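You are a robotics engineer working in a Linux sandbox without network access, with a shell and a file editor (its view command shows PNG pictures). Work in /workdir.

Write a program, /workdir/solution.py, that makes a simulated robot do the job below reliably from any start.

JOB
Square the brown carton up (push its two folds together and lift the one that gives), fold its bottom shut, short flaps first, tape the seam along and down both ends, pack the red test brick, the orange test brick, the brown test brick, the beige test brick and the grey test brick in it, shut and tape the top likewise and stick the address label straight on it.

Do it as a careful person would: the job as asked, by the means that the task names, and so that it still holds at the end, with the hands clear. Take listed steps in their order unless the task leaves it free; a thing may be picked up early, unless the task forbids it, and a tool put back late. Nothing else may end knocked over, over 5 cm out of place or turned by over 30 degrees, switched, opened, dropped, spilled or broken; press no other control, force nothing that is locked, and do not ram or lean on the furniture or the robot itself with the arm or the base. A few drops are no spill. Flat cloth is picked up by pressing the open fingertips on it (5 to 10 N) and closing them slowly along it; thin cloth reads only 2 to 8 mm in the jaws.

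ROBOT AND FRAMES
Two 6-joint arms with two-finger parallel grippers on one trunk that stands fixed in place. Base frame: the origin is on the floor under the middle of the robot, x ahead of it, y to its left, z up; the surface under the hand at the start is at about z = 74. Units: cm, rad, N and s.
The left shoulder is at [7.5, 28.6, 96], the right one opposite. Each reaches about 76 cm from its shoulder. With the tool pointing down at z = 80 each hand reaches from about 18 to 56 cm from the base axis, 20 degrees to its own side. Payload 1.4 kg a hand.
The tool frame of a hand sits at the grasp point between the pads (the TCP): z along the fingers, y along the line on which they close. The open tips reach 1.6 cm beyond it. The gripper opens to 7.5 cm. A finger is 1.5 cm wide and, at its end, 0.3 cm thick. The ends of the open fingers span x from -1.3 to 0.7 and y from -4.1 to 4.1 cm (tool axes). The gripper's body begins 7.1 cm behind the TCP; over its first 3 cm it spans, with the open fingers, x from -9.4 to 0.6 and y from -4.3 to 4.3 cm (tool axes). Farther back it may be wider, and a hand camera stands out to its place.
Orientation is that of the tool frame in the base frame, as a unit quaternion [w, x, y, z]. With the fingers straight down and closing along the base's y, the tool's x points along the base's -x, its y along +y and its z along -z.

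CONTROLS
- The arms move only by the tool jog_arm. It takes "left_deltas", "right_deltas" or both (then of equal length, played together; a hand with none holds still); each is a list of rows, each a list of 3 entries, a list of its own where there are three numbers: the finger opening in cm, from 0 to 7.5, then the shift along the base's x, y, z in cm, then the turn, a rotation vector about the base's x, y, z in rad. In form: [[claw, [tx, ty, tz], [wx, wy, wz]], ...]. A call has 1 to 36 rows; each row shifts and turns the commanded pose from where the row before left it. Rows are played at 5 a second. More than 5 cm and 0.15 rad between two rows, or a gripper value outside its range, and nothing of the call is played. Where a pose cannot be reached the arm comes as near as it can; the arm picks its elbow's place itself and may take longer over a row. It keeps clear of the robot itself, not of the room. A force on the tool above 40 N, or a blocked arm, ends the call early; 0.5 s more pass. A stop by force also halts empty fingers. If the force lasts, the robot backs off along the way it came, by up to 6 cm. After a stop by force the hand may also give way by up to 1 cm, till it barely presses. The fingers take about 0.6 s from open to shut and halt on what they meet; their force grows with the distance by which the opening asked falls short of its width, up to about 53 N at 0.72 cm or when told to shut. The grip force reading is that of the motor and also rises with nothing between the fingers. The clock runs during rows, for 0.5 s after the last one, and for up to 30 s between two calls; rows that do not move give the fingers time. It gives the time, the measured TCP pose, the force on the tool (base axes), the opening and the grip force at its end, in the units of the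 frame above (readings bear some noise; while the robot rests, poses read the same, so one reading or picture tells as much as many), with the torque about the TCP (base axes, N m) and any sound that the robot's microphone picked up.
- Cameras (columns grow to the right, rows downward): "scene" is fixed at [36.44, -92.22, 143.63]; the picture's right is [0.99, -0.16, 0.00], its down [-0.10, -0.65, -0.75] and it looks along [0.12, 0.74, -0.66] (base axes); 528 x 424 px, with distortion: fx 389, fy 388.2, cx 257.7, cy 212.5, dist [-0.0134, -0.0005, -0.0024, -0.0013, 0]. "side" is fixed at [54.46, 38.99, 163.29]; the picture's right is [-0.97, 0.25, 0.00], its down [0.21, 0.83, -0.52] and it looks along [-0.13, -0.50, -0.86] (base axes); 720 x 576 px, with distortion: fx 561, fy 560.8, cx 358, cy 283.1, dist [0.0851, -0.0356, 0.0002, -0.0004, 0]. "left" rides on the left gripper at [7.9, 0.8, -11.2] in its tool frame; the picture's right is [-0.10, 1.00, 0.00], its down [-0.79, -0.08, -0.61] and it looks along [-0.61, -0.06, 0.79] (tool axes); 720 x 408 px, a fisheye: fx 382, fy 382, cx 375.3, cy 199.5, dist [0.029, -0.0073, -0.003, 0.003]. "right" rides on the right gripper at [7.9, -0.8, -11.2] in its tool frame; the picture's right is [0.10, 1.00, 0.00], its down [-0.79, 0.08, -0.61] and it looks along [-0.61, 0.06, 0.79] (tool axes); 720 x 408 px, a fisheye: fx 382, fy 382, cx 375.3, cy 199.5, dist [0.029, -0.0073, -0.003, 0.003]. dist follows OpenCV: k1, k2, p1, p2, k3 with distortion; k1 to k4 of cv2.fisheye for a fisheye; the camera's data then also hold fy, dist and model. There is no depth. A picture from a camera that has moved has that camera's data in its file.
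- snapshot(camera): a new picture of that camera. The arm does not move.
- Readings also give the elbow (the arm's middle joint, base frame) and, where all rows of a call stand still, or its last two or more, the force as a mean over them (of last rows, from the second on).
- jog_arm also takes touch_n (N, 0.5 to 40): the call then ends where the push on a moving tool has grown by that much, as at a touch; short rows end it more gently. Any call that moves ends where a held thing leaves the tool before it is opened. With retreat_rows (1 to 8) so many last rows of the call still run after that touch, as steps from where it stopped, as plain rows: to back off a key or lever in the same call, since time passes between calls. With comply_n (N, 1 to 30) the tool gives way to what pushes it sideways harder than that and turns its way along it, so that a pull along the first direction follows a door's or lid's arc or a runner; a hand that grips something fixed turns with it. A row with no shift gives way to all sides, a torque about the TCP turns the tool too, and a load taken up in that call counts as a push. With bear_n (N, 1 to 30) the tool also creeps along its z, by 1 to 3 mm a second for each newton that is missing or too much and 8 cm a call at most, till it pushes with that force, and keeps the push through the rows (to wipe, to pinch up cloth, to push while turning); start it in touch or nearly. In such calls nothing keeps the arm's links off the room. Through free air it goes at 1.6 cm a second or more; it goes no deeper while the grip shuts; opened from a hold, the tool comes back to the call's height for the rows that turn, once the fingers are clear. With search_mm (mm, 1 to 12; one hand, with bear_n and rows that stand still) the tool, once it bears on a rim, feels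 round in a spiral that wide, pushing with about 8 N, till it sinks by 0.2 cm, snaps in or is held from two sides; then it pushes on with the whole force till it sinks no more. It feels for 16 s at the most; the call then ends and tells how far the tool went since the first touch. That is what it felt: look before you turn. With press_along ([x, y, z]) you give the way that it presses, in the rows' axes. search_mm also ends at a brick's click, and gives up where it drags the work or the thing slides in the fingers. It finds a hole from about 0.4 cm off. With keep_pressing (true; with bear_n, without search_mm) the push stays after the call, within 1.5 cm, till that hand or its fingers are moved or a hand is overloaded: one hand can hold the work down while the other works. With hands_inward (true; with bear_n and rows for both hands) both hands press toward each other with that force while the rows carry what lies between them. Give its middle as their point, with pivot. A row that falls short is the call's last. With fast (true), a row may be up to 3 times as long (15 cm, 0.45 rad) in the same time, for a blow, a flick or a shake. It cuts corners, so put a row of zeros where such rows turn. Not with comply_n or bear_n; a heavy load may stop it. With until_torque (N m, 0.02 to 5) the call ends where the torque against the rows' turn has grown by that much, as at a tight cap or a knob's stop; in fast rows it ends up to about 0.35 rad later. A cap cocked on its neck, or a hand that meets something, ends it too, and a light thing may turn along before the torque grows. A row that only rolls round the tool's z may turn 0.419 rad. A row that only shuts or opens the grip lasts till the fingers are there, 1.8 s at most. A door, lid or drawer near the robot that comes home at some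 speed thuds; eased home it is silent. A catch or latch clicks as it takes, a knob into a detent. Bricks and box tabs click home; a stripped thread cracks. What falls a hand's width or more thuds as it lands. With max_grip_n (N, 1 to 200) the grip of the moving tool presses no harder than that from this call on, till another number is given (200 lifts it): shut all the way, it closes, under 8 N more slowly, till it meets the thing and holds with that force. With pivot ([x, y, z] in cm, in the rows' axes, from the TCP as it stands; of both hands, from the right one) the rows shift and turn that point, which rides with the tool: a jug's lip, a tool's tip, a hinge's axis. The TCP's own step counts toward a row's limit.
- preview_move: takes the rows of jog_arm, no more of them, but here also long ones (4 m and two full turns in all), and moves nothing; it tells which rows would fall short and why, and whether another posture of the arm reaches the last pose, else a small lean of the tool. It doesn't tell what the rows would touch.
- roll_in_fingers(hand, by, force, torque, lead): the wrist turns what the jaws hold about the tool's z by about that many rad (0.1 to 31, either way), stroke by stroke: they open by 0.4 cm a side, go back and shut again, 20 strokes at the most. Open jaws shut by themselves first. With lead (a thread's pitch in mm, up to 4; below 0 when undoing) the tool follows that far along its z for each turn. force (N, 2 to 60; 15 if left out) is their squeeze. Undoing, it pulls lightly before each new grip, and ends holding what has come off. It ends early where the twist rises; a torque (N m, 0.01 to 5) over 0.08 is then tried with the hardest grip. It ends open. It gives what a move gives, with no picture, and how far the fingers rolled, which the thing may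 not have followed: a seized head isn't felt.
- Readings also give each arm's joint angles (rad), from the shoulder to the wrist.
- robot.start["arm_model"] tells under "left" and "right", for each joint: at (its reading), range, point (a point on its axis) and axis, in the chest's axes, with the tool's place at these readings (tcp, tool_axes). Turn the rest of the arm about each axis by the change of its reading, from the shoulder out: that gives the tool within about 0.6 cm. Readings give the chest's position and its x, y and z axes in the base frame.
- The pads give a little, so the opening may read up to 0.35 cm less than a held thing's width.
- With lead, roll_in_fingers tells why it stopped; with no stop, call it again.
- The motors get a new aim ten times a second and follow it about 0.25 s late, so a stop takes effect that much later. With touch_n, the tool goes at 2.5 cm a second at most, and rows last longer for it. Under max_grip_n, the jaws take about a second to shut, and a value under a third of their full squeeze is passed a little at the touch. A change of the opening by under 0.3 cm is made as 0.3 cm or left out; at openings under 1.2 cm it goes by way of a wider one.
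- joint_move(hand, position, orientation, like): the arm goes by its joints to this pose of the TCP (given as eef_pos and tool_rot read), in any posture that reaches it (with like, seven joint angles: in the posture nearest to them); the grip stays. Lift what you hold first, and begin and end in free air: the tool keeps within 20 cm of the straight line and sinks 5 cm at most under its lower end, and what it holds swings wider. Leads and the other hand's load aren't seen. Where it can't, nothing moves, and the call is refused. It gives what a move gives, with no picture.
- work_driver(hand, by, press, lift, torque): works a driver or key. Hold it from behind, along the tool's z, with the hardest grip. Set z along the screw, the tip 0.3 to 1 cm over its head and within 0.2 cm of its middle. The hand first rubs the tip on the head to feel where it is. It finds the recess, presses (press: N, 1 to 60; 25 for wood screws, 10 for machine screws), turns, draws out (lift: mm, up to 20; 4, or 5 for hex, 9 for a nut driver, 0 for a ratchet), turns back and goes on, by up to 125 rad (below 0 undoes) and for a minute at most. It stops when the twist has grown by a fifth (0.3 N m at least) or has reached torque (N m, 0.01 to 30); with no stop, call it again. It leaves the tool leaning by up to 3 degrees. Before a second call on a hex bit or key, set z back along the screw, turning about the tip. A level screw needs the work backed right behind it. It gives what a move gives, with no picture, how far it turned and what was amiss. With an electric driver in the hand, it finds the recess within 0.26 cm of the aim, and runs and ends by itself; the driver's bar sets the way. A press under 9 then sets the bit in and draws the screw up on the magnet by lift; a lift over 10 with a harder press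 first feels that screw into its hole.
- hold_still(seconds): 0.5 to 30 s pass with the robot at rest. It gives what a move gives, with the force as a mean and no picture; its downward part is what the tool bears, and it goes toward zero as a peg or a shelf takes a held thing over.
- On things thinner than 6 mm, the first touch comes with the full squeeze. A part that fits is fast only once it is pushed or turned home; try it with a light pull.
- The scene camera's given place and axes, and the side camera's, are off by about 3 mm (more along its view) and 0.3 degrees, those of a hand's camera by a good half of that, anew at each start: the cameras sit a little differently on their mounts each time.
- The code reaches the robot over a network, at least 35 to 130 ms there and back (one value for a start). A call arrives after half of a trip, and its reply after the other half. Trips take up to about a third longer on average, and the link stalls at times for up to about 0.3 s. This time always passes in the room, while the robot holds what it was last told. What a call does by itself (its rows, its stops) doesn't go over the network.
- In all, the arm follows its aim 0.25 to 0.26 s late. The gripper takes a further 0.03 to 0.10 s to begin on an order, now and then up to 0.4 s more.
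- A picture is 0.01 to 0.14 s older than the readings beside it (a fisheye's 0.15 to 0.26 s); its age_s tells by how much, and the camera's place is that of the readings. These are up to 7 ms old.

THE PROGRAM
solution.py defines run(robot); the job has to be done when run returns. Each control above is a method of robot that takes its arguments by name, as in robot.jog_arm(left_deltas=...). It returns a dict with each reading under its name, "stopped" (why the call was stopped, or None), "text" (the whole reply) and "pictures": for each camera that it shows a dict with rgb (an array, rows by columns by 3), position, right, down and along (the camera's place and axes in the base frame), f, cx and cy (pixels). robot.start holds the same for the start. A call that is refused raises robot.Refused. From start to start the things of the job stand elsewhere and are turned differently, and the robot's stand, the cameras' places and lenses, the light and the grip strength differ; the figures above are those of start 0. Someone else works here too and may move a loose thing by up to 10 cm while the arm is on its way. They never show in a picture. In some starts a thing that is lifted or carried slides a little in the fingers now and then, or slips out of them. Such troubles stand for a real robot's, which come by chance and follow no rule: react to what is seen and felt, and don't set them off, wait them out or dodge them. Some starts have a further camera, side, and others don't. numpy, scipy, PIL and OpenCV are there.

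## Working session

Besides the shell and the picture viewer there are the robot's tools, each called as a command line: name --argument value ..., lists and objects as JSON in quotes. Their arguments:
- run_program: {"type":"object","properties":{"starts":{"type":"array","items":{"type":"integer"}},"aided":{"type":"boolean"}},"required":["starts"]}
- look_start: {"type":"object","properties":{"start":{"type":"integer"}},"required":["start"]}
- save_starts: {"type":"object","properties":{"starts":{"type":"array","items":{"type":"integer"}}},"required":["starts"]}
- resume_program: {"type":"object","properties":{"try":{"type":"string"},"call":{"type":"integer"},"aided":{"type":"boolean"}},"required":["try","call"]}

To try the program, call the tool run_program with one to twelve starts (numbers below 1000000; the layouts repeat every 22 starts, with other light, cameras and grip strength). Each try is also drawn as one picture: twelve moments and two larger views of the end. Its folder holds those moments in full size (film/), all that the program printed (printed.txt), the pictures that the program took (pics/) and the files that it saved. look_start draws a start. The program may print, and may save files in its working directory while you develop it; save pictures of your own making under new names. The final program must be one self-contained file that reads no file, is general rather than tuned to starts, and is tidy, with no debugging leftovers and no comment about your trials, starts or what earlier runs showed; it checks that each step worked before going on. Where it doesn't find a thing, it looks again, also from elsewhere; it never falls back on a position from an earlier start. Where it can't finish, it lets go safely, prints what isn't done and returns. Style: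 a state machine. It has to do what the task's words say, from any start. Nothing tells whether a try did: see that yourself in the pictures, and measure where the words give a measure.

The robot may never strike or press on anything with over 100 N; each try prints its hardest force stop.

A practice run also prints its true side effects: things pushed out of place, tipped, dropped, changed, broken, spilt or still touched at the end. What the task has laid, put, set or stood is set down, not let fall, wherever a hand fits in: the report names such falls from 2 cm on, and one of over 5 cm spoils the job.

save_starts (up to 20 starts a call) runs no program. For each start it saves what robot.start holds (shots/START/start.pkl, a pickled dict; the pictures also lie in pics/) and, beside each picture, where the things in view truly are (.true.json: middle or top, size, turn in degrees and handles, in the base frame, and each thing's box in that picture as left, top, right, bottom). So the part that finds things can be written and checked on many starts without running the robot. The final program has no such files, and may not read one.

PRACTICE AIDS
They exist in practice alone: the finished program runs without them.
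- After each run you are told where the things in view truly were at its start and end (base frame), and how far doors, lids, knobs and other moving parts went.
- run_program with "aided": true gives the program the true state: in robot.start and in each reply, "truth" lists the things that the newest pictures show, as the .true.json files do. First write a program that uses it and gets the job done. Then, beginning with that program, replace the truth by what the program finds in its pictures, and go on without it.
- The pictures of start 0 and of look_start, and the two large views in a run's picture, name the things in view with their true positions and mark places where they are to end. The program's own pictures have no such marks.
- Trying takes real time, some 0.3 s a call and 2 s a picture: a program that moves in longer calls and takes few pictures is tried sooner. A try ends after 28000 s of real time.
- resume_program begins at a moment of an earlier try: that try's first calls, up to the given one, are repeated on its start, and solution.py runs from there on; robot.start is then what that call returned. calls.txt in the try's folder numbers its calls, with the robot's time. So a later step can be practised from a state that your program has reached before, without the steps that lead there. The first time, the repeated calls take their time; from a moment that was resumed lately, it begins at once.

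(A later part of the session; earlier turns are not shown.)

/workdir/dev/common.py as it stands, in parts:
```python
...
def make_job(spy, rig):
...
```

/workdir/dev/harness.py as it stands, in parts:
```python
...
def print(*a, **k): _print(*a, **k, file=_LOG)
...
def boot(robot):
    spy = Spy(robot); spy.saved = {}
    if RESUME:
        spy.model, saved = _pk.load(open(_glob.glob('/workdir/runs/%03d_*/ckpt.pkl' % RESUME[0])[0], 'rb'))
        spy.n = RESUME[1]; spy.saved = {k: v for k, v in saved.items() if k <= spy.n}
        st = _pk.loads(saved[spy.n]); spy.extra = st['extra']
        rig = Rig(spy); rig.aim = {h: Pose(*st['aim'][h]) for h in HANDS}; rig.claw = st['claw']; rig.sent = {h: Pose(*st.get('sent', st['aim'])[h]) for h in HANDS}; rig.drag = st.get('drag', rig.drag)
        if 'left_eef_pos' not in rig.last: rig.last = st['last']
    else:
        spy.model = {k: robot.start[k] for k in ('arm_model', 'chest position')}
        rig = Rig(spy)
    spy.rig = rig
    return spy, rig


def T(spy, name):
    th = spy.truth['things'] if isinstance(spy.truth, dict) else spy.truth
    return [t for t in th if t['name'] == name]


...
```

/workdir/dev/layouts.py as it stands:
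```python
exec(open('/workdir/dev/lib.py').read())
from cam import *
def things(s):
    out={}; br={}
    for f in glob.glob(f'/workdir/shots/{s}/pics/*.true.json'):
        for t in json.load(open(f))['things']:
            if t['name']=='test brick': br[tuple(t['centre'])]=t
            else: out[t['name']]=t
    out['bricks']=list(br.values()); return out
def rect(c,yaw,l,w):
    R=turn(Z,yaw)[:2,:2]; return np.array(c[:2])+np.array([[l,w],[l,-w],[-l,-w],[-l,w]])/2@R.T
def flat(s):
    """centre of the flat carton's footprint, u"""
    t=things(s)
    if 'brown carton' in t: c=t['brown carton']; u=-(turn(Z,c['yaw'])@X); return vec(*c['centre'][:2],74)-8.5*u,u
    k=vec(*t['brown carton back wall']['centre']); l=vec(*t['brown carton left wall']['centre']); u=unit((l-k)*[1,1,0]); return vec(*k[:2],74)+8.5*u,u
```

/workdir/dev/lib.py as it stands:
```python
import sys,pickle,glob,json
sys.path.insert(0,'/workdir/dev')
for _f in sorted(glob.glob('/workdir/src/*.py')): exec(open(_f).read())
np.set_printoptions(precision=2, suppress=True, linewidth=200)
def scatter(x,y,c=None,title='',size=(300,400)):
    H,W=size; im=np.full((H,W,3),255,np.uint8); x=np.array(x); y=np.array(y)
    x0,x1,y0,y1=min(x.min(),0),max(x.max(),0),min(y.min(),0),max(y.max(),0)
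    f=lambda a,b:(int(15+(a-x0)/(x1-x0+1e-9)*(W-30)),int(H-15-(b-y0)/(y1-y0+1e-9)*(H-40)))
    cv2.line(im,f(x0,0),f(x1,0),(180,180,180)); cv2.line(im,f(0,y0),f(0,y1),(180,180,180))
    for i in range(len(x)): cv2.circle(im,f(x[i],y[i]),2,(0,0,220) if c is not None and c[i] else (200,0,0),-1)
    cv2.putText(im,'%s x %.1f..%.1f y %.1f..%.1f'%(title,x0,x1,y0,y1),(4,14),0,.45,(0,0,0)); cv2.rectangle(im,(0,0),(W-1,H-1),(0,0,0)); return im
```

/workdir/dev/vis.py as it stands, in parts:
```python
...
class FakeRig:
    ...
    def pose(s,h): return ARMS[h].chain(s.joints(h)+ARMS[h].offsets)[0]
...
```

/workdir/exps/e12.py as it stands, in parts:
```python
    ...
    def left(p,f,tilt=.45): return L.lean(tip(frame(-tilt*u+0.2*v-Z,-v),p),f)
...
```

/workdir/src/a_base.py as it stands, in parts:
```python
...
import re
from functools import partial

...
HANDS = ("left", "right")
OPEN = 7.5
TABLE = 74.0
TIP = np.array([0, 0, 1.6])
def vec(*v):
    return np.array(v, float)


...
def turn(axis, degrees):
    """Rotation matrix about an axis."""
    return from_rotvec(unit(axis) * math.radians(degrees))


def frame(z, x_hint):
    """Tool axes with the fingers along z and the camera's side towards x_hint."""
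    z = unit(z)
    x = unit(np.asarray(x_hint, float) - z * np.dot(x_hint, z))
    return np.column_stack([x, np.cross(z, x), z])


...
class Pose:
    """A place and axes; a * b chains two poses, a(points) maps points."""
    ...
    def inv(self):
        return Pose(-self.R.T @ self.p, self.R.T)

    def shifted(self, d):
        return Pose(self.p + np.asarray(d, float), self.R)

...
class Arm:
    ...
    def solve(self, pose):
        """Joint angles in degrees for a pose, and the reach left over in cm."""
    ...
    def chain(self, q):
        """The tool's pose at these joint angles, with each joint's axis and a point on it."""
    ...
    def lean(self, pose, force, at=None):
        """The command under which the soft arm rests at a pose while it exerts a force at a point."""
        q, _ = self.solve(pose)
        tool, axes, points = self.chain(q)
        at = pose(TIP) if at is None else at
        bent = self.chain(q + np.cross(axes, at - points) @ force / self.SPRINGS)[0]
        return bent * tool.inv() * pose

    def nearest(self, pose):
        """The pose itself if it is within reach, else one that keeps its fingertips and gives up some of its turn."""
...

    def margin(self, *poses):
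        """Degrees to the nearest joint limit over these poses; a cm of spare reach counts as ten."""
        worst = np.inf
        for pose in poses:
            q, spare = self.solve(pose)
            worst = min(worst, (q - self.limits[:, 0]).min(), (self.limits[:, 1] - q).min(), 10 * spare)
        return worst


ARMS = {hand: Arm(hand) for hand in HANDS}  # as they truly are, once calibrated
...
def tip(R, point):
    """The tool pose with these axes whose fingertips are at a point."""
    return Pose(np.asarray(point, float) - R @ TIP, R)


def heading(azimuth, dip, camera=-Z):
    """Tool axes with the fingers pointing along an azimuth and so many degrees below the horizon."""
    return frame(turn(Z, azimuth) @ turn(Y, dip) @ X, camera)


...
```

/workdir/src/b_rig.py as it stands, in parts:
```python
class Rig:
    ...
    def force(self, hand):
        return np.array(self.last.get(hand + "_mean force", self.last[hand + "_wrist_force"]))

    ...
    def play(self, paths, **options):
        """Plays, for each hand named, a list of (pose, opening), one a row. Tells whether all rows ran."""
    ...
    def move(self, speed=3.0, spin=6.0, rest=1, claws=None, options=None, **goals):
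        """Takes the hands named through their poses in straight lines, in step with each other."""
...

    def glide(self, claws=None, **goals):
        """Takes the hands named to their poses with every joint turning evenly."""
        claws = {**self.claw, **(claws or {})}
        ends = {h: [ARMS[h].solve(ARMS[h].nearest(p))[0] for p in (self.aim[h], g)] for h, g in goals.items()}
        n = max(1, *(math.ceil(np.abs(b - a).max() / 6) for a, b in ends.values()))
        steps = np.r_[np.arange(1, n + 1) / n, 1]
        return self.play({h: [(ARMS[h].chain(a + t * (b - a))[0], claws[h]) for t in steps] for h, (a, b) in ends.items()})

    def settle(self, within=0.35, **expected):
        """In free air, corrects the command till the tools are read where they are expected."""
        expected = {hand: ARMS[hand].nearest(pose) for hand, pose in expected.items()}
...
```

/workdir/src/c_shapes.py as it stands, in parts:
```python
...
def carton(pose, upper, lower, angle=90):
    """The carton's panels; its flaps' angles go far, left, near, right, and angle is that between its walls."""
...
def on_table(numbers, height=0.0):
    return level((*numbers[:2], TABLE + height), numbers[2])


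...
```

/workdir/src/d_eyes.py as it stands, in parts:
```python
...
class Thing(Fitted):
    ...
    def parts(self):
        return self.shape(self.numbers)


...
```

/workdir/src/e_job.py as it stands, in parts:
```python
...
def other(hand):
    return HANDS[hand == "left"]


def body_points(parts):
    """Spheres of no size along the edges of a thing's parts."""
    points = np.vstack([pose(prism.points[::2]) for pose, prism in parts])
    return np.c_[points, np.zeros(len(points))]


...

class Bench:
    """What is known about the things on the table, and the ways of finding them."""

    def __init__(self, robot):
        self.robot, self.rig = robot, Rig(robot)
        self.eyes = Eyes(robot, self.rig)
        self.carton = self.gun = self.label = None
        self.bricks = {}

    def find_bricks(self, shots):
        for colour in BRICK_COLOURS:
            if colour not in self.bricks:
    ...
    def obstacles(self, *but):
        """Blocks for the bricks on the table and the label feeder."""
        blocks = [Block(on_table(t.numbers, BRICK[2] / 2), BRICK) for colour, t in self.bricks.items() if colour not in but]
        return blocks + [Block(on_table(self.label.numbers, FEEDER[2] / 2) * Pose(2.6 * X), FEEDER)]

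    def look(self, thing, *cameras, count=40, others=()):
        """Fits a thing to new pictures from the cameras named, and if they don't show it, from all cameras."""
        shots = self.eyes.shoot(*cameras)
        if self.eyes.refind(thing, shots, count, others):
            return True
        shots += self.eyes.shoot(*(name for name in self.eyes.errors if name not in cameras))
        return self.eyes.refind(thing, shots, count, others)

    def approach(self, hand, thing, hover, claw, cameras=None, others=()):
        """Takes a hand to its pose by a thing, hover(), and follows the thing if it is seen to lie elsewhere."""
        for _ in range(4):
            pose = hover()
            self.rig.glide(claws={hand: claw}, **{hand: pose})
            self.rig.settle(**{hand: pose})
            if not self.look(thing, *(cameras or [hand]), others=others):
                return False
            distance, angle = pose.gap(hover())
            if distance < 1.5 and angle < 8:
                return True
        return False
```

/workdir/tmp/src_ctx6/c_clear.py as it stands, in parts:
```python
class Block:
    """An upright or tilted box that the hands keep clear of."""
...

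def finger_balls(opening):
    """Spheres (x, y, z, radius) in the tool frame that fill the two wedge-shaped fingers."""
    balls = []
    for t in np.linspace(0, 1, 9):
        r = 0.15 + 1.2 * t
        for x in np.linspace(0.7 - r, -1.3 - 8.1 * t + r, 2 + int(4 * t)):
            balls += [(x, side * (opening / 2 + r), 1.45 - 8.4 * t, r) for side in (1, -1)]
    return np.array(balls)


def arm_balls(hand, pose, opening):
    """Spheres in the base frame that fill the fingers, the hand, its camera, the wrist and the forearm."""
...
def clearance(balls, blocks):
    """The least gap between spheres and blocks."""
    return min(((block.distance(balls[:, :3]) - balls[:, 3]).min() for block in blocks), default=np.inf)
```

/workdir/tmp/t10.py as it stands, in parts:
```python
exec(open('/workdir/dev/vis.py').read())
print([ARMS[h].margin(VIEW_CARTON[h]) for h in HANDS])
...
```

View /workdir/tmp/s.png

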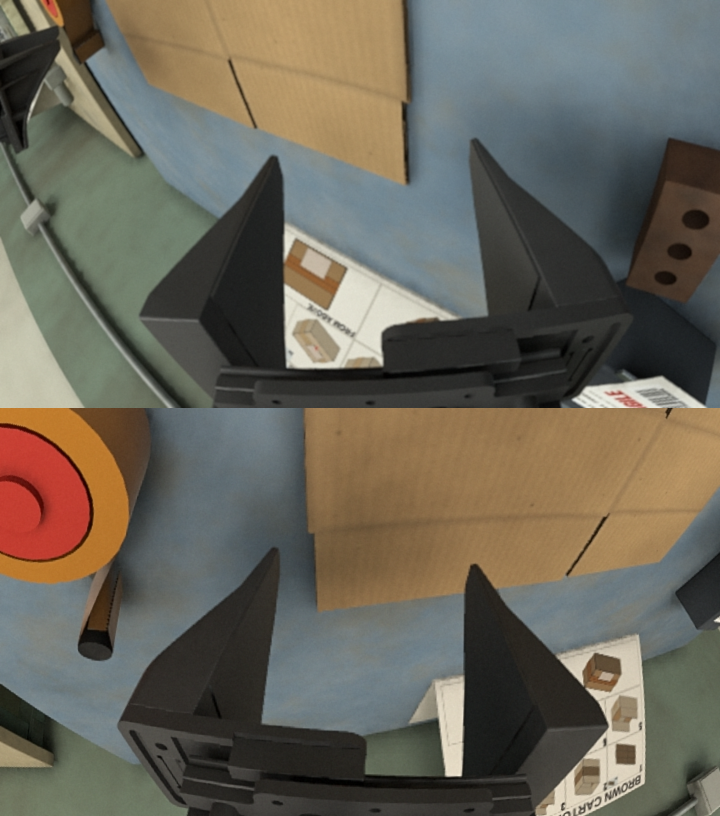

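```bash
cd /workdir; python3 - <<'E'
import cv2,numpy as np
a=cv2.imread('runs/053_start73/pics/062_left.png')[40:190,370:450]; b=cv2.imread('runs/053_start73/pics/063_right.png')[60:210,270:350]
c=cv2.imread('runs/053_start68/pics/'+sorted(f for f in __import__('os').listdir('runs/053_start68/pics') if f.endswith('left.png'))[5])
cv2.imwrite('tmp/s.png',np.hstack([cv2.resize(x,None,fx=5,fy=5,interpolation=cv2.INTER_CUBIC) for x in (a,b)]))
E
grep -n "^#52 " runs/053_start73/log.txt; sed -i "s|_glob.glob('/workdir/runs/%03d_\*/ckpt.pkl' % RESUME\[0\])\[0\]|'/workdir/runs/%s/ckpt.pkl' % RESUME[0]|" dev/harness.py; sed -i 's|R="($((10#$1)), $2)"|R="(\\"$1\\", $2)"|' dev/x; cat dev/x; grep -n ckpt dev/harness.py; cat dev/dry.py
```

```text
19:#52 t111 jog l p[44.7 -9.9 76.4] F[ 0. -1.  0.] w0.00 | r p[ 44.1 -49.9  77.2] F[-1. -1. -1.] w7.49 stops so far: 1, the hardest at 40 N // stopped in row 8 (left hand): the force on the tool passed its limit at 40 N (the readings are from after the stop); the commanded pose is now the measured one
#!/bin/bash
# usage: dev/x [try call] < experiment source
cd /workdir; mkdir -p exps; n=$(ls exps | wc -l); cat > exps/e$n.py
if [ -n "$1" ]; then R="(\"$1\", $2)"; else R=None; fi
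(cat src/a_base.py src/b_rig.py $(ls src/[c-z]_*.py) dev/harness.py $(ls dev/common.py 2>/dev/null) exps/e$n.py; echo; echo "RESUME = $R") > solution.py; python3 -m py_compile solution.py && echo built e$n
45:        _pk.dump((self.model, self.saved), open('ckpt.pkl', 'wb'))
51:        spy.model, saved = _pk.load(open('/workdir/runs/%s/ckpt.pkl' % RESUME[0], 'rb'))
exec(open('/workdir/dev/lib.py').read())
def bdist(a,b): return (np.linalg.norm(a[:,None,:3]-b[None,:,:3],axis=2)-a[:,None,3]-b[None,:,3]).min()
class Dry(Rig):
    """Plays paths on paper: least joint margin and hand-hand gap per note."""
    def __init__(self,left=None,right=None):
        self.aim={'left':left or Pose((40,22,102),heading(-60,30)),'right':right or Pose((33,-48,103),heading(0,45))}; self.claw={h:0 for h in HANDS}; self.reset(); self.last={'text':'','stopped':None}; self.rows=0
    def reset(self): self.m={h:99 for h in HANDS}; self.gap=99
    def pose(self,h): return self.aim[h]
    def width(self,h): return self.claw[h]
    def wait(self,s): self.rows+=5*s
    def settle(self,**k): pass
    def play(self,paths,**o):
        n=max(len(p) for p in paths.values()); paths=self.even({h:list(p)+[p[-1]]*(n-len(p)) for h,p in paths.items()}); n=max(len(p) for p in paths.values()); self.rows+=n+3
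        for i in range(n):
            for h,p in paths.items(): self.aim[h],self.claw[h]=p[i]; self.m[h]=min(self.m[h],ARMS[h].margin(p[i][0]))
            if i%2==0 or i==n-1: self.gap=min(self.gap,bdist(*[arm_balls(h,self.aim[h],self.claw[h]) for h in HANDS]))
        return True
    def note(self,tag,cams=()):
        self.out.append('%s %d/%d/%.0f'%(tag[:10],self.m['left'],self.m['right'],self.gap)); self.reset()
    out=[]
def dry(**k):
    r=Dry(**k); r.out=[]; j=Job.__new__(Job); j.rig=r; j.note=r.note; return j,r
```

View /workdir/tmp/s.png

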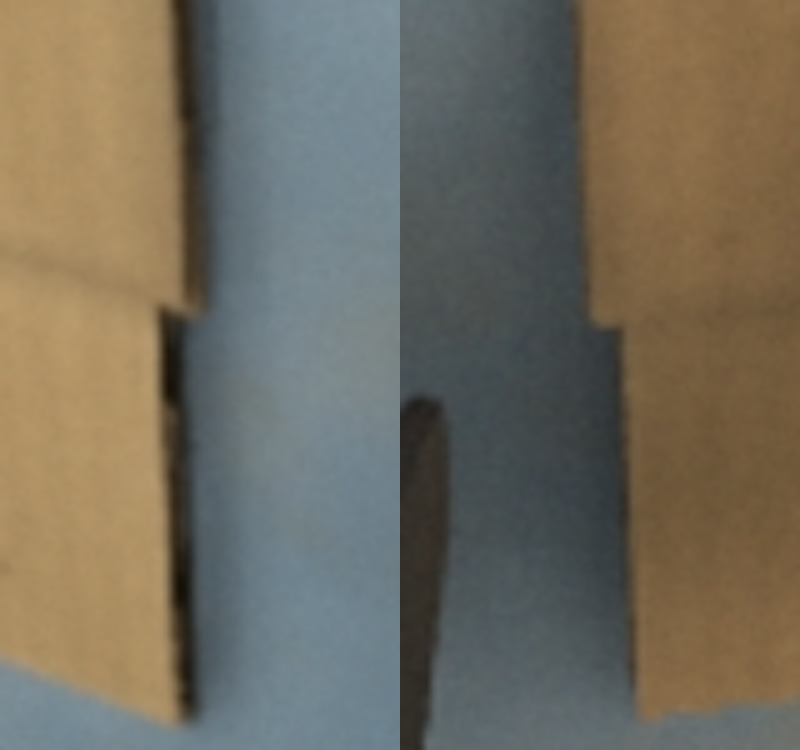

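```bash
cd /workdir
dev/x 053_start73 46 <<'E'
def experiment(spy, rig):
    job=make_job(spy,rig); self=job; left,right=ARMS['left'],ARMS['right']
    def stop(gap, height, push=0.0, down=0.0):
        place = on_table(self.carton.numbers)
        R = turn(X, -24) @ turn(Y, -15) @ frame(-Z, -X)
        return left.lean(place * tip(R, (0, 12.3 + gap, height)), place.R @ vec(0, -push, -down))
    def hook(height, push=0.0, down=0.0, gap=0.0):
        place = on_table(self.carton.numbers)
        R = turn(X, 14) @ turn(Y, -12) @ frame(-Z, -X)
        point = vec(0, -29 - gap, height)
        return right.lean(place * tip(R, point + OPEN / 2 * R[:, 1]), place.R @ vec(0, push, -down), place(point))
    def st(tag):
        pl=on_table(self.carton.numbers).inv(); l=pl*rig.pose('left'); r=pl*rig.pose('right')
        a={t['name'].split()[-2]:t['now'] for t in (spy.truth['things'] if isinstance(spy.truth,dict) else spy.truth) if t['name'].endswith('wall')}
        c=T(spy,'brown carton')
        print('#%d %-8s L %s tilt %.0f F%s | R %s tilt %.0f F%s'%(spy.n,tag,l(TIP).round(2),math.degrees(math.asin(l.R[1,2])),rig.force('left').round(),r((0,-3.75,1.6)).round(2),math.degrees(math.asin(r.R[1,2])),rig.force('right').round()),a,c and (c[0]['centre'],c[0]['tilt']))
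    ready = {"left": stop(3, 9), "right": hook(8, gap=2)}
    rig.glide(claws={"left": OPEN, "right": OPEN}, **ready); rig.settle(**ready)
    self.look(self.carton, *HANDS, count=60); st('ready')
    rig.move(left=[stop(1.2, 3), stop(1.0, 0, down=3)], right=[hook(3, gap=2), hook(0, gap=1.5, down=3)], claws={"left": 0}, speed=1, rest=2); st('down')
    z0=(on_table(self.carton.numbers).inv()*rig.pose('right'))((0,-3.75,1.6))[2]
    rig.move(left=stop(1,0,0,7),right=hook(z0+.7,gap=1.5),speed=.5,rest=2); st('rise')
    rig.move(right=hook(z0+.7,gap=-1),speed=.5,rest=2); st('meet')
    for p in (3,6,9):
        rig.move(left=stop(1,0,p,7),right=hook(z0+.7,p,gap=-1),speed=.6,rest=2); st('P%d'%p)
    rig.move(right=hook(z0+3.2,9,gap=-1),speed=.6,rest=2); st('lift')
    for p in (12,15,18,21,24,27):
        rig.move(left=stop(1,0,p,7),right=hook(z0+3.2,p,gap=-1),speed=.6,rest=2); st('P%d'%p)
E
```

```text
built e52
```

resume_program --try "053_start73" --call 46 --aided true

```text
start 73: the program ran to its end; ended at 136 s after 16 calls; force stops 0; side effects: none; picture: runs/054_start73/film.png
truly, at the start (base frame, cm): brown carton middle [50.1, -11.3, 74.2], turned -84.0 degrees; test brick middle [37.3, 8.3, 75.6], turned 18.0 degrees; brown carton inside top [45.6, -11.8, 82.8], turned -84.0 degrees; test brick middle [45.7, 29.0, 75.6], turned 140.0 degrees; test brick middle [50.3, 7.1, 75.6], turned -167.0 degrees; test brick middle [34.4, 20.8, 75.6], turned -51.0 degrees; test brick middle [60.7, 28.6, 75.6], turned -28.0 degrees; address label middle [62.4, 12.2, 81.5], turned -108.0 degrees; brown carton left bottom flap middle [40.8, -8.7, 74.9], turned to 0.0 degrees (shut 90.0, open 0.0); brown carton front bottom flap middle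 [40.7, -12.3, 74.2], turned to 0.0 degrees (shut 90.0, open 0.0); brown carton left wall middle [49.7, -7.8, 74.9], turned to 2.0 degrees (shut 90.0, open 0.0); brown carton back bottom flap middle [42.4, -29.2, 75.2], turned to 0.0 degrees (shut 90.0, open 0.0); brown carton left top flap middle [58.7, -7.0, 74.9], turned to 0.0 degrees (shut 90.0, open 0.0); brown carton back wall middle [51.7, -28.3, 75.2], turned to 178.0 degrees (shut 90.0, open 0.0); brown carton front top flap middle [59.4, -10.4, 74.2], turned to 0.0 degrees (shut 90.0, open 0.0)
truly, at the end (base frame, cm): brown carton middle [45.2, -24.0, 74.2], turned -90.0 degrees; test brick middle [37.3, 8.3, 75.6], turned 18.0 degrees; brown carton inside top [40.8, -24.0, 82.8], turned -90.0 degrees; test brick middle [45.7, 29.0, 75.6], turned 140.0 degrees; test brick middle [50.3, 7.1, 75.6], turned -167.0 degrees; test brick middle [34.4, 20.8, 75.6], turned -51.0 degrees; test brick middle [60.7, 28.6, 75.6], turned -28.0 degrees; address label middle [62.4, 12.2, 81.5], turned -108.0 degrees; brown carton left wall middle [45.2, -20.5, 74.9], turned to 2.0 degrees (shut 90.0, open 0.0); brown carton left bottom flap middle [36.2, -20.4, 74.9], turned to 0.0 degrees (shut 90.0, open 0.0); brown carton front bottom flap middle [35.8, -23.9, 74.2], turned to 0.0 degrees (shut 90.0, open 0.0); brown carton back bottom flap middle [35.7, -40.9, 75.1], turned to 0.1 degrees (shut 90.0, open 0.0); brown carton back wall middle [45.1, -41.0, 75.2], turned to 178.0 degrees (shut 90.0, open 0.0); brown carton left top flap middle [54.2, -20.5, 74.9], turned to 0.0 degrees (shut 90.0, open 0.0); brown carton front top flap middle [54.6, -24.1, 74.2], turned to 0.0 degrees (shut 90.0, open 0.0); brown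 carton back top flap middle [54.5, -41.0, 75.1], turned to 0.1 degrees (shut 90.0, open 0.0)
truly, parts that move: brown carton left bottom flap turns from 90 (shut) to 0 (open) degrees: 0 at the start, 0 to 0 on the way, 0 at the end; brown carton front bottom flap turns from 90 (shut) to 0 (open) degrees: 0 at the start, 0 to 0.1 on the way, 0 at the end; brown carton left wall turns from 90 (shut) to 0 (open) degrees: 2 at the start, 2 to 2 on the way, 2 at the end; brown carton back bottom flap turns from 90 (shut) to 0 (open) degrees: 0 at the start, 0 to 0.1 on the way, 0.1 at the end; brown carton left top flap turns from 90 (shut) to 0 (open) degrees: 0 at the start, 0 to 0 on the way, 0 at the end; brown carton back wall turns from 90 (shut) to 0 (open) degrees: 178 at the start, 178 to 178 on the way, 178 at the end; brown carton front top flap turns from 90 (shut) to 0 (open) degrees: 0 at the start, 0 to 0 on the way, 0 at the end; brown carton back top flap turns from 90 (shut) to 0 (open) degrees: 0 at the start, 0 to 0.1 on the way, 0.1 at the end
```

```bash
cd /workdir; dev/o
```

```text
   look [(48, 'left'), (49, 'right')] tube_shape True 159/162 [ 44.9 -23.5  -0.5   2.2] moved [-0.1 -0.4  0.1]
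#49 ready    L [ 0.3  15.54  9.1 ] tilt -23 F[-5.  4.  0.] | R [ -0.01 -30.97   7.93] tilt 14 F[-5.  4. -1.] {'right': 2.0, 'back': 178.0, 'left': 2.0} ([45.2, -22.9, 74.2], 0)
#50 down     L [-0.36 13.89  0.17] tilt -22 F[-7.  7.  8.] | R [ -0.14 -30.89  -0.01] tilt 14 F[ 1. -3.  7.] {'right': 2.0, 'back': 178.0, 'left': 2.0} ([45.2, -22.9, 74.2], 0)
#51 rise     L [-0.37 13.96  0.1 ] tilt -22 F[-4.  5. 12.] | R [ -0.1  -30.7    0.33] tilt 14 F[-1. -0. -3.] {'right': 2.0, 'back': 178.0, 'left': 2.0} ([45.2, -22.9, 74.2], 0)
#52 meet     L [-0.37 13.96  0.1 ] tilt -22 F[-3.  4. 12.] | R [  0.21 -28.5    0.49] tilt 14 F[ 6. -5. -3.] {'right': 2.0, 'back': 178.0, 'left': 2.0} ([45.1, -22.4, 74.2], 0)
#53 P3       L [-0.47 13.75  0.19] tilt -22 F[-4.  8.  8.] | R [ -0.28 -27.29   0.36] tilt 16 F[ 3. -4. -1.] {'right': 2.0, 'back': 178.0, 'left': 2.0} ([45.4, -21.4, 74.2], 0)
#54 P6       L [-0.4  13.67  0.29] tilt -22 F[-2.  8.  7.] | R [ -0.41 -27.19   0.29] tilt 16 F[-1. -5. -0.] {'right': 2.0, 'back': 178.0, 'left': 2.0} ([45.4, -21.3, 74.2], 0)
#55 P9       L [-0.47 13.54  0.36] tilt -22 F[-2. 12.  6.] | R [ -0.51 -26.99   0.17] tilt 16 F[-1. -7.  2.] {'right': 2.0, 'back': 178.0, 'left': 2.0} ([45.4, -21.3, 74.2], 0)
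#56 lift     L [-0.47 13.54  0.36] tilt -22 F[-2. 12.  7.] | R [ -0.31 -26.9    2.81] tilt 16 F[ 0. -7. -4.] {'right': 2.0, 'back': 178.0, 'left': 2.0} ([45.4, -21.3, 74.9], 3)
#57 P12      L [-0.43 13.51  0.38] tilt -22 F[-1. 14.  6.] | R [ -0.31 -26.8    2.81] tilt 16 F[  1. -10.  -1.] {'right': 2.0, 'back': 178.0, 'left': 2.0} ([45.4, -21.3, 74.9], 3)
#58 P15      L [-0.37 13.34  0.48] tilt -23 F[ 2. 15.  6.] | R [ -0.44 -26.68   2.65] tilt 17 F[  4. -15.  -0.] {'right': 2.0, 'back': 178.0, 'left': 2.0} ([45.4, -21.3, 74.9], 3)
#59 P18      L [-0.43 13.25  0.49] tilt -23 F[ 1. 17.  6.] | R [ -0.45 -26.53   2.66] tilt 17 F[ -1. -15.  -0.] {'right': 2.0, 'back': 178.0, 'left': 2.0} ([45.4, -21.3, 74.9], 3)
#60 P21      L [-0.42 13.19  0.52] tilt -23 F[-3. 24.  7.] | R [ -0.56 -26.35   2.55] tilt 17 F[ -4. -16.   1.] {'right': 2.0, 'back': 178.0, 'left': 2.0} ([45.4, -21.3, 74.9], 3)
#61 t129 jog l p[44.2 -9.4 76.3] F[ 2. 22.  7.] w0.00 | r p[ 44.7 -48.9  79.5] F[ -3. -19.   1.] w7.49 stops so far: 1 // stopped in row 6 (left hand): the arm was blocked (hand on something outside); the commanded pose 
#61 P24      L [-0.66 13.91  0.45] tilt -20 F[ 2. 22.  7.] | R [  0.24 -28.17   2.74] tilt 13 F[ -3. -19.   1.] {'right': 2.0, 'left': 2.0, 'back': 178.0} ([45.4, -21.4, 74.2], 0)
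#62 t136 jog l p[ 40.7 -23.8  83.9] F[-2.  4.  1.] w0.00 | r p[ 39.4 -31.5  82.9] F[-1.  0.  2.] w7.49 stops so far: 1
#62 P27      L [-3.93 -1.38  8.58] tilt -55 F[-2.  4.  1.] | R [-5.73 -9.1   5.67] tilt 52 F[-1.  0.  2.] {'left': 2.0, 'back': 178.0} ([45.2, -24.0, 74.2], 0)
```

```bash
cd /workdir; cat > tmp/t11.py <<'E'
exec(open('/workdir/dev/vis.py').read())
# find stored pictures in which the left camera sees the right fingers close up
import os
best=[]
for d in sorted(glob.glob('runs/0[2-5]*')):
    for f in glob.glob(d+'/pics/*_left.json'):
        g=f.replace('_left','_right')
        best.append(f)
print(len(best)); print([b for b in best if '045' in b or '046' in b or '048' in b][:30])
E
python3 tmp/t11.py; python3 - <<'E'
import cv2,numpy as np
a=cv2.imread('/workdir/runs/053_start73/pics/085_left.png'); b=cv2.imread('/workdir/runs/053_start73/pics/023_left.png')
cv2.imwrite('/workdir/tmp/s.png',np.vstack([a,b]))
E
```

```text
233
['runs/045_start4/pics/337_left.json', 'runs/051_start2/pics/045_left.json', 'runs/051_start2/pics/048_left.json', 'runs/051_start4/pics/045_left.json', 'runs/051_start4/pics/048_left.json']
```

View /workdir/tmp/s.png

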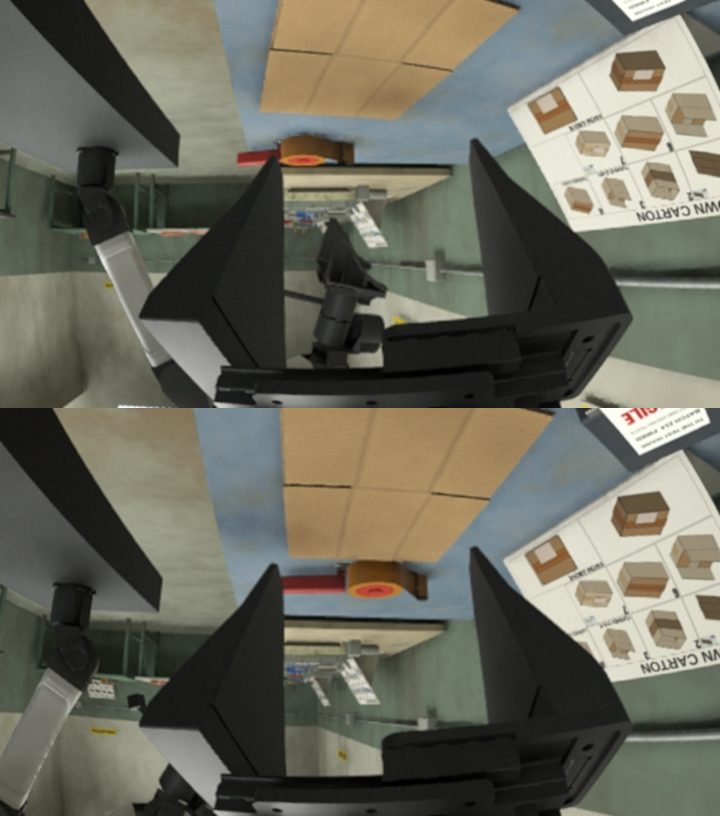

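```bash
cd /workdir; dev/x 053_start73 46 <<'E'
def experiment(spy, rig):
    job=make_job(spy,rig); self=job; left,right=ARMS['left'],ARMS['right']
    def stop(gap, height, push=0.0, down=0.0):
        place = on_table(self.carton.numbers)
        R = turn(X, -27) @ turn(Y, -15) @ frame(-Z, -X)
        return left.lean(place * tip(R, (0, 12.3 + gap, height)), place.R @ vec(0, -push, -down))
    def hook(height, push=0.0, down=0.0, gap=0.0):
        place = on_table(self.carton.numbers)
        R = turn(X, tilt) @ turn(Y, -12) @ frame(-Z, -X)
        point = vec(0, -29 - gap, height)
        return right.lean(place * tip(R, point + w / 2 * R[:, 1]), place.R @ vec(0, push, -down), place(point))
    def st(tag):
        pl=on_table(self.carton.numbers).inv(); l=pl*rig.pose('left'); r=pl*rig.pose('right')
        a={t['name'].split()[-2]:t['now'] for t in (spy.truth['things'] if isinstance(spy.truth,dict) else spy.truth) if t['name'].endswith('wall')}
        c=T(spy,'brown carton'); an=a.get('left',a.get('right'))
        print('#%d %-8s L %s tilt %.0f F%s | R %s tilt %.0f F%s'%(spy.n,tag,l(TIP).round(2),math.degrees(math.asin(l.R[1,2])),rig.force('left').round(),r((0,-w/2,1.6)).round(2),math.degrees(math.asin(r.R[1,2])),rig.force('right').round()),an,c and c[0]['tilt'])
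        return an
    for tilt,w,h,g in ((0,0,.2,.5),(14,7.5,1.25,0)):
        ready = {"left": stop(3, 9), "right": hook(8, gap=2)}
        rig.glide(claws={"left": OPEN, "right": OPEN}, **ready); rig.settle(**ready)
        self.look(self.carton, *HANDS, count=60); st('ready')
        rig.move(left=[stop(1.0, 3), stop(0.6, 0, down=3)], right=[hook(3, gap=2), hook(0, gap=1.5, down=3)], claws={"left": 0,'right':w}, speed=1, rest=2); st('down')
        z0=(on_table(self.carton.numbers).inv()*rig.pose('right'))((0,-w/2,1.6))[2]
        rig.move(left=stop(1,0,0,7),right=hook(z0+h,gap=1.5),speed=.5,rest=2); st('rise')
        rig.move(right=hook(z0+h,gap=g-1),speed=.5,rest=2); st('meet')
        rig.move(left=stop(1,0,6,7),right=hook(z0+h+.3,6,gap=g-1),speed=.6,rest=2); st('P6')
        rig.move(right=hook(z0+h+2,6,gap=g-1),speed=.6,rest=2); st('lift')
        for p in (9,12,15,18,21):
            rig.move(left=stop(1,0,p,7),right=hook(z0+h+2,p,gap=g-1),speed=.6,rest=2)
            if st('P%d'%p)>3: break
        rig.move(left=stop(1,0,0,0),right=hook(z0+h,0,gap=g-1),speed=1.5,rest=2); st('down')
        rig.move(left=stop(2,1,0,0),right=hook(2,0,gap=2),speed=1.5,rest=2); st('off')
E
```

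```text
built e53
```

resume_program --try "053_start73" --call 46 --aided true

```text
start 73: the program ran to its end; ended at 157 s after 30 calls; force stops 0; side effects: none; picture: runs/055_start73/film.png
truly, at the start (base frame, cm): brown carton middle [50.1, -11.3, 74.2], turned -84.0 degrees; test brick middle [37.3, 8.3, 75.6], turned 18.0 degrees; brown carton inside top [45.6, -11.8, 82.8], turned -84.0 degrees; test brick middle [45.7, 29.0, 75.6], turned 140.0 degrees; test brick middle [50.3, 7.1, 75.6], turned -167.0 degrees; test brick middle [34.4, 20.8, 75.6], turned -51.0 degrees; test brick middle [60.7, 28.6, 75.6], turned -28.0 degrees; address label middle [62.4, 12.2, 81.5], turned -108.0 degrees; brown carton left bottom flap middle [40.8, -8.7, 74.9], turned to 0.0 degrees (shut 90.0, open 0.0); brown carton front bottom flap middle [40.7, -12.3, 74.2], turned to 0.0 degrees (shut 90.0, open 0.0); brown carton left wall middle [49.7, -7.8, 74.9], turned to 2.0 degrees (shut 90.0, open 0.0); brown carton back bottom flap middle [42.4, -29.2, 75.2], turned to 0.0 degrees (shut 90.0, open 0.0); brown carton left top flap middle [58.7, -7.0, 74.9], turned to 0.0 degrees (shut 90.0, open 0.0); brown carton back wall middle [51.7, -28.3, 75.2], turned to 178.0 degrees (shut 90.0, open 0.0); brown carton front top flap middle [59.4, -10.4, 74.2], turned to 0.0 degrees (shut 90.0, open 0.0)
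truly, at the end (base frame, cm): brown carton middle [44.9, -24.0, 74.2], turned -89.0 degrees; test brick middle [37.3, 8.3, 75.6], turned 18.0 degrees; brown carton inside top [40.4, -24.1, 82.8], turned -89.0 degrees; test brick middle [45.7, 29.0, 75.6], turned 140.0 degrees; test brick middle [50.3, 7.1, 75.6], turned -167.0 degrees; test brick middle [34.4, 20.8, 75.6], turned -51.0 degrees; test brick middle [60.7, 28.6, 75.6], turned -28.0 degrees; address label middle [62.4, 12.2, 81.5], turned -108.0 degrees; brown carton back wall middle [45.1, -41.0, 75.2], turned to 178.0 degrees (shut 90.0, open 0.0); brown carton back bottom flap middle [35.7, -41.1, 75.2], turned to 0.0 degrees (shut 90.0, open 0.0); brown carton back top flap middle [54.4, -40.9, 75.2], turned to 0.0 degrees (shut 90.0, open 0.0); brown carton left wall middle [44.8, -20.5, 74.9], turned to 2.0 degrees (shut 90.0, open 0.0); brown carton left top flap middle [53.8, -20.4, 74.9], turned to 0.0 degrees (shut 90.0, open 0.0); brown carton left bottom flap middle [35.9, -20.6, 74.9], turned to 0.0 degrees (shut 90.0, open 0.0); red tape gun middle [38.2, -67.1, 76.9], turned 20.0 degrees; brown carton front top flap middle [54.3, -23.9, 74.2], turned to 0.0 degrees (shut 90.0, open 0.0)
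truly, parts that move: brown carton left bottom flap turns from 90 (shut) to 0 (open) degrees: 0 at the start, 0 to 0 on the way, 0 at the end; brown carton front bottom flap turns from 90 (shut) to 0 (open) degrees: 0 at the start, 0 to 0.1 on the way, 0.1 at the end; brown carton left wall turns from 90 (shut) to 0 (open) degrees: 2 at the start, 2 to 7.8 on the way, 2 at the end; brown carton back bottom flap turns from 90 (shut) to 0 (open) degrees: 0 at the start, 0 to 0 on the way, 0 at the end; brown carton left top flap turns from 90 (shut) to 0 (open) degrees: 0 at the start, 0 to 0 on the way, 0 at the end; brown carton back wall turns from 90 (shut) to 0 (open) degrees: 178 at the start, 172.2 to 178 on the way, 178 at the end; brown carton front top flap turns from 90 (shut) to 0 (open) degrees: 0 at the start, 0 to 0 on the way, 0 at the end; brown carton back top flap turns from 90 (shut) to 0 (open) degrees: 0 at the start, 0 to 0 on the way, 0 at the end
```

```bash
cd /workdir; dev/o
```

```text
   look [(48, 'left'), (49, 'right')] tube_shape True 141/143 [ 44.8 -23.6  -0.5   2.4] moved [-0.1 -0.4  0.1]
#49 ready    L [ 0.23 15.65  9.04] tilt -26 F[-4.  3.  1.] | R [  0.02 -30.89   7.87] tilt -0 F[-0.  0. -1.] 2.0 0
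#50 down     L [-0.41 13.75  0.15] tilt -24 F[-7.  9.  9.] | R [ -0.3  -30.78  -0.06] tilt 0 F[ 1. -2.  7.] 2.0 0
#51 rise     L [-0.49 13.82  0.05] tilt -25 F[ 0.  1. 12.] | R [ -0.09 -30.81   0.15] tilt 0 F[-1. -0. -2.] 2.0 0
#52 meet     L [-0.41 13.89  0.05] tilt -25 F[-0.  1. 11.] | R [  0.21 -29.28   0.11] tilt -1 F[ 7. -6. -3.] 2.0 0
#53 P6       L [-0.52 13.53  0.26] tilt -25 F[-2.  8.  7.] | R [ -0.3  -27.75   0.01] tilt 2 F[ 1. -7. -2.] 2.0 0
#54 lift     L [-0.52 13.53  0.26] tilt -25 F[-1.  8.  7.] | R [ -0.25 -27.63   1.73] tilt 2 F[ 1. -6. -4.] 2.0 2
#55 P9       L [-0.49 13.44  0.38] tilt -25 F[-0. 11.  6.] | R [ -0.31 -27.5    1.74] tilt 2 F[  5. -10.  -1.] 2.0 2
#56 P12      L [-0.52 13.28  0.43] tilt -26 F[ 4. 10.  6.] | R [ -0.44 -27.43   1.61] tilt 3 F[  3. -13.  -0.] 2.0 2
#57 P15      L [-0.46 13.21  0.5 ] tilt -26 F[ 2. 13.  6.] | R [ -0.45 -27.3    1.57] tilt 3 F[ -1. -12.   1.] 2.0 2
#58 P18      L [-0.5  13.1   0.52] tilt -26 F[-4. 21.  7.] | R [ -0.52 -27.04   1.58] tilt 3 F[ -3. -15.   1.] 7.8 0
#59 down     L [-0.02 13.75  0.38] tilt -25 F[-3.  2.  1.] | R [  0.18 -29.15   0.19] tilt -1 F[-2.  1.  2.] 2.0 0
#60 off      L [-0.   14.38  0.84] tilt -25 F[ 7. -7. -3.] | R [ -0.12 -31.48   1.84] tilt -0 F[-6.  5.  1.] 2.0 0
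   look [(63, 'left'), (64, 'right')] tube_shape True 158/161 [ 45.2 -22.2  -1.4   2.3] moved [ 0.3  1.4 -1. ]
#64 ready    L [-0.31 13.73  9.08] tilt -26 F[-0. -1. -3.] | R [  0.27 -32.37   8.18] tilt 14 F[-1.  1. -5.] 2.0 0
#65 down     L [-0.39 13.47  0.17] tilt -24 F[-6.  6.  9.] | R [ -0.3  -30.34  -0.01] tilt 14 F[-0. -1.  5.] 2.0 0
#66 rise     L [-0.31 13.73  0.06] tilt -25 F[ 2. -1. 10.] | R [ -0.12 -30.38   1.2 ] tilt 14 F[-1. -1. -4.] 2.0 0
#67 meet     L [-0.31 13.73  0.06] tilt -25 F[ 2. -1. 10.] | R [  0.27 -28.3    1.43] tilt 13 F[ 6. -5. -2.] 2.0 0
#68 P6       L [-0.91 11.67  0.41] tilt -28 F[-2.  3.  3.] | R [ -1.04 -24.12   1.56] tilt 21 F[ 3. -2. -1.] 2.0 0
#69 lift     L [-0.95 11.69  0.3 ] tilt -28 F[-3.  3.  3.] | R [ -0.9  -24.06   3.28] tilt 21 F[ 3. -2. -3.] 2.0 0
#70 P9       L [-1.41  9.93  0.87] tilt -31 F[-3.  4.  2.] | R [ -1.26 -22.33   3.39] tilt 25 F[ 3. -3. -1.] 2.0 0
#71 P12      L [-1.62  8.03  1.77] tilt -35 F[-3.  4.  1.] | R [ -2.12 -20.25   3.62] tilt 29 F[ 0. -1. -0.] 2.0 0
#72 P15      L [-2.08  6.23  2.93] tilt -39 F[-2.  2. -0.] | R [ -2.8  -18.39   3.78] tilt 32 F[ 0. -1.  1.] 2.0 0
#73 P18      L [-2.37  4.74  3.9 ] tilt -42 F[ 1. -0. -1.] | R [ -3.33 -16.56   4.09] tilt 36 F[-0. -1.  1.] 2.0 0
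#74 P21      L [-2.95  3.15  5.19] tilt -46 F[-2.  2. -0.] | R [ -4.15 -14.81   4.5 ] tilt 40 F[-3.  1.  2.] 2.0 0
#75 down     L [ 0.08 13.07  0.26] tilt -26 F[-6.  4.  2.] | R [  0.38 -28.28   1.56] tilt 13 F[1. 0. 2.] 2.0 0
#76 off      L [ 0.23 14.22  1.03] tilt -26 F[ 6. -5. -3.] | R [  0.05 -31.18   2.22] tilt 13 F[-7.  5.  1.] 2.0 0
```

```bash
cd /workdir
python3 - <<'E'
import re
p='src/b_rig.py'; s=open(p).read()
a=s.index('    def glide('); b=s.index('    def settle(')
s=s[:a]+'''    def glide(self, claws=None, **goals):
        """Takes the hands named through their poses with every joint turning evenly."""
        claws, paths = {**self.claw, **(claws or {})}, {}
        for hand, goal in goals.items():
            stops = [self.aim[hand], *([goal] if isinstance(goal, Pose) else goal)]
            poses = [pose for a, b in zip(stops, stops[1:]) for pose in ARMS[hand].swing(a, b)]
            paths[hand] = [(pose, claws[hand]) for pose in poses + poses[-1:]]
        return self.play(paths)

'''+s[b:]
open(p,'w').write(s)
p='src/a_base.py'; s=open(p).read()
s=s.replace('''    def margin(self, *poses):''','''    def swing(self, start, end):
        """The poses, one a row, on the way from one pose to another with every joint turning evenly."""
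        a, b = (self.solve(self.nearest(pose))[0] for pose in (start, end))
        count = max(1, math.ceil(np.abs(b - a).max() / 6))
        return [self.chain(a + (i + 1) / count * (b - a))[0] for i in range(count)]

    def margin(self, *poses):''')
open(p,'w').write(s)
p='src/c_clear.py'; s=open(p).read()
s=s.replace('''def finger_balls(''','''def blocks_of(parts):
    """A block round each of a thing's parts."""
    return [Block(pose * Pose((prism.corners.min(0) + prism.corners.max(0)) / 2), np.ptp(prism.corners, axis=0)) for pose, prism in parts]


@lru_cache(maxsize=64)
def finger_balls(''')
s+='''

def apart(balls, others):
    """The least gap between two sets of spheres."""
    return (np.linalg.norm(balls[:, None, :3] - others[:, :3], axis=2) - balls[:, 3:] - others[:, 3]).min()
'''
open(p,'w').write(s)
p='src/a_base.py'; s=open(p).read()
s=s.replace('from functools import partial','from functools import lru_cache, partial'); open(p,'w').write(s)

p='src/e_job.py'; s=open(p).read()
s=s.replace('''class Bench:''','''REST = {"left": Pose((34, 20, 108), heading(-40, 40)), "right": Pose((28, -52, 108), heading(10, 40))}
ROOM = [Block(Pose((55, -20, TABLE - 5)), (66, 200, 10)), Block(Pose((83, 0, 90)), (20, 80, 40))]  # the table, the instruction card


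class Bench:''')
s=s.replace('''        self.bricks = {}

    def find_bricks''','''        self.bricks = {}
        self.loads = {hand: [] for hand in HANDS}  # the parts of what each hand holds, in its own frame

    def find_bricks''')
s=s.replace('''    def look(self''','''    def surroundings(self):
        """Blocks for all that a hand has to keep clear of."""
        gun = [] if self.loads["right"] and self.gun_grip else blocks_of(self.gun.parts()[:2] + self.gun.parts()[3:])
        return ROOM + self.obstacles() + gun + blocks_of(self.carton.parts())

    def balls(self, hand, pose, claw=None):
        """Spheres that fill an arm and what it holds."""
        balls = arm_balls(hand, pose, self.rig.claw[hand] if claw is None else claw)
        if self.loads[hand]:
            balls = np.vstack([balls, body_points([(pose * place, prism) for place, prism in self.loads[hand]])])
        return balls

    def travel(self, hand, goal, claw=None):
        """Takes a hand to a pose by the plainest route that keeps clear of the things and of the other arm."""
        rig, blocks, start = self.rig, self.surroundings(), self.rig.aim[hand]
        claw = rig.claw[hand] if claw is None else claw
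        others = self.balls(other(hand), rig.aim[other(hand)])

        @lru_cache(maxsize=None)
        def room(a, b):
            sweep = [self.balls(hand, pose, claw) for pose in ARMS[hand].swing(a, b)]
            return min(clearance(np.vstack(sweep), blocks), min(apart(balls, others) for balls in sweep[::-2]) - 2)

        leaving, arriving = ([[], [end.shifted(6 * Z)], [end.shifted(13 * Z)], [(end * Pose(-7 * Z)).shifted(4 * Z)]] for end in (start, goal))
        routes = [a + via + b + [goal] for via in ([], [REST[hand]]) for a in leaving for b in arriving]
        enough, best = min(2.5, room(goal, goal) - 0.2), (-np.inf, None)
        for route in sorted(routes, key=len):
            gap = min(room(a, b) for a, b in zip([start] + route, route))
            if gap > best[0] + 0.2:
                best = (gap, route)
            if gap >= enough:
                break
        self.note_travel(hand, best)
        rig.glide(claws={hand: claw}, **{hand: best[1]})

    def look(self''')
s=s.replace("self.rig.glide(claws={hand: claw}, **{hand: pose})\n            self.rig.settle","self.travel(hand, pose, claw)\n            self.rig.settle")
s=s.replace("self.carton = self.gun = self.label = None","self.carton = self.gun = self.label = self.gun_grip = None")
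open(p,'w').write(s)
E
cat tmp/t10.py; cat dev/lib.py
```

```text
exec(open('/workdir/dev/vis.py').read())
print([ARMS[h].margin(VIEW_CARTON[h]) for h in HANDS])
for s in (0,2,3,5,6,12,13,16):
    j,r=dry_job(s,left=VIEWS[-1][0],right=VIEWS[-1][1]); n=j.note; j.note=lambda t,c=(): n(t) if not t.startswith('th') else None
    r.width=lambda h:1
    P=j.squaring_place(); j.clear_gun(); j.note('gun'); j.slide_carton(); j.square(); j.stand_up()
    print(s,P[:2],j.work_place()[1],j.gun.numbers,' '.join(r.out))
import sys,pickle,glob,json
sys.path.insert(0,'/workdir/dev')
for _f in sorted(glob.glob('/workdir/src/*.py')): exec(open(_f).read())
np.set_printoptions(precision=2, suppress=True, linewidth=200)
def scatter(x,y,c=None,title='',size=(300,400)):
    H,W=size; im=np.full((H,W,3),255,np.uint8); x=np.array(x); y=np.array(y)
    x0,x1,y0,y1=min(x.min(),0),max(x.max(),0),min(y.min(),0),max(y.max(),0)
    f=lambda a,b:(int(15+(a-x0)/(x1-x0+1e-9)*(W-30)),int(H-15-(b-y0)/(y1-y0+1e-9)*(H-40)))
    cv2.line(im,f(x0,0),f(x1,0),(180,180,180)); cv2.line(im,f(0,y0),f(0,y1),(180,180,180))
    for i in range(len(x)): cv2.circle(im,f(x[i],y[i]),2,(0,0,220) if c is not None and c[i] else (200,0,0),-1)
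    cv2.putText(im,'%s x %.1f..%.1f y %.1f..%.1f'%(title,x0,x1,y0,y1),(4,14),0,.45,(0,0,0)); cv2.rectangle(im,(0,0),(W-1,H-1),(0,0,0)); return im
```

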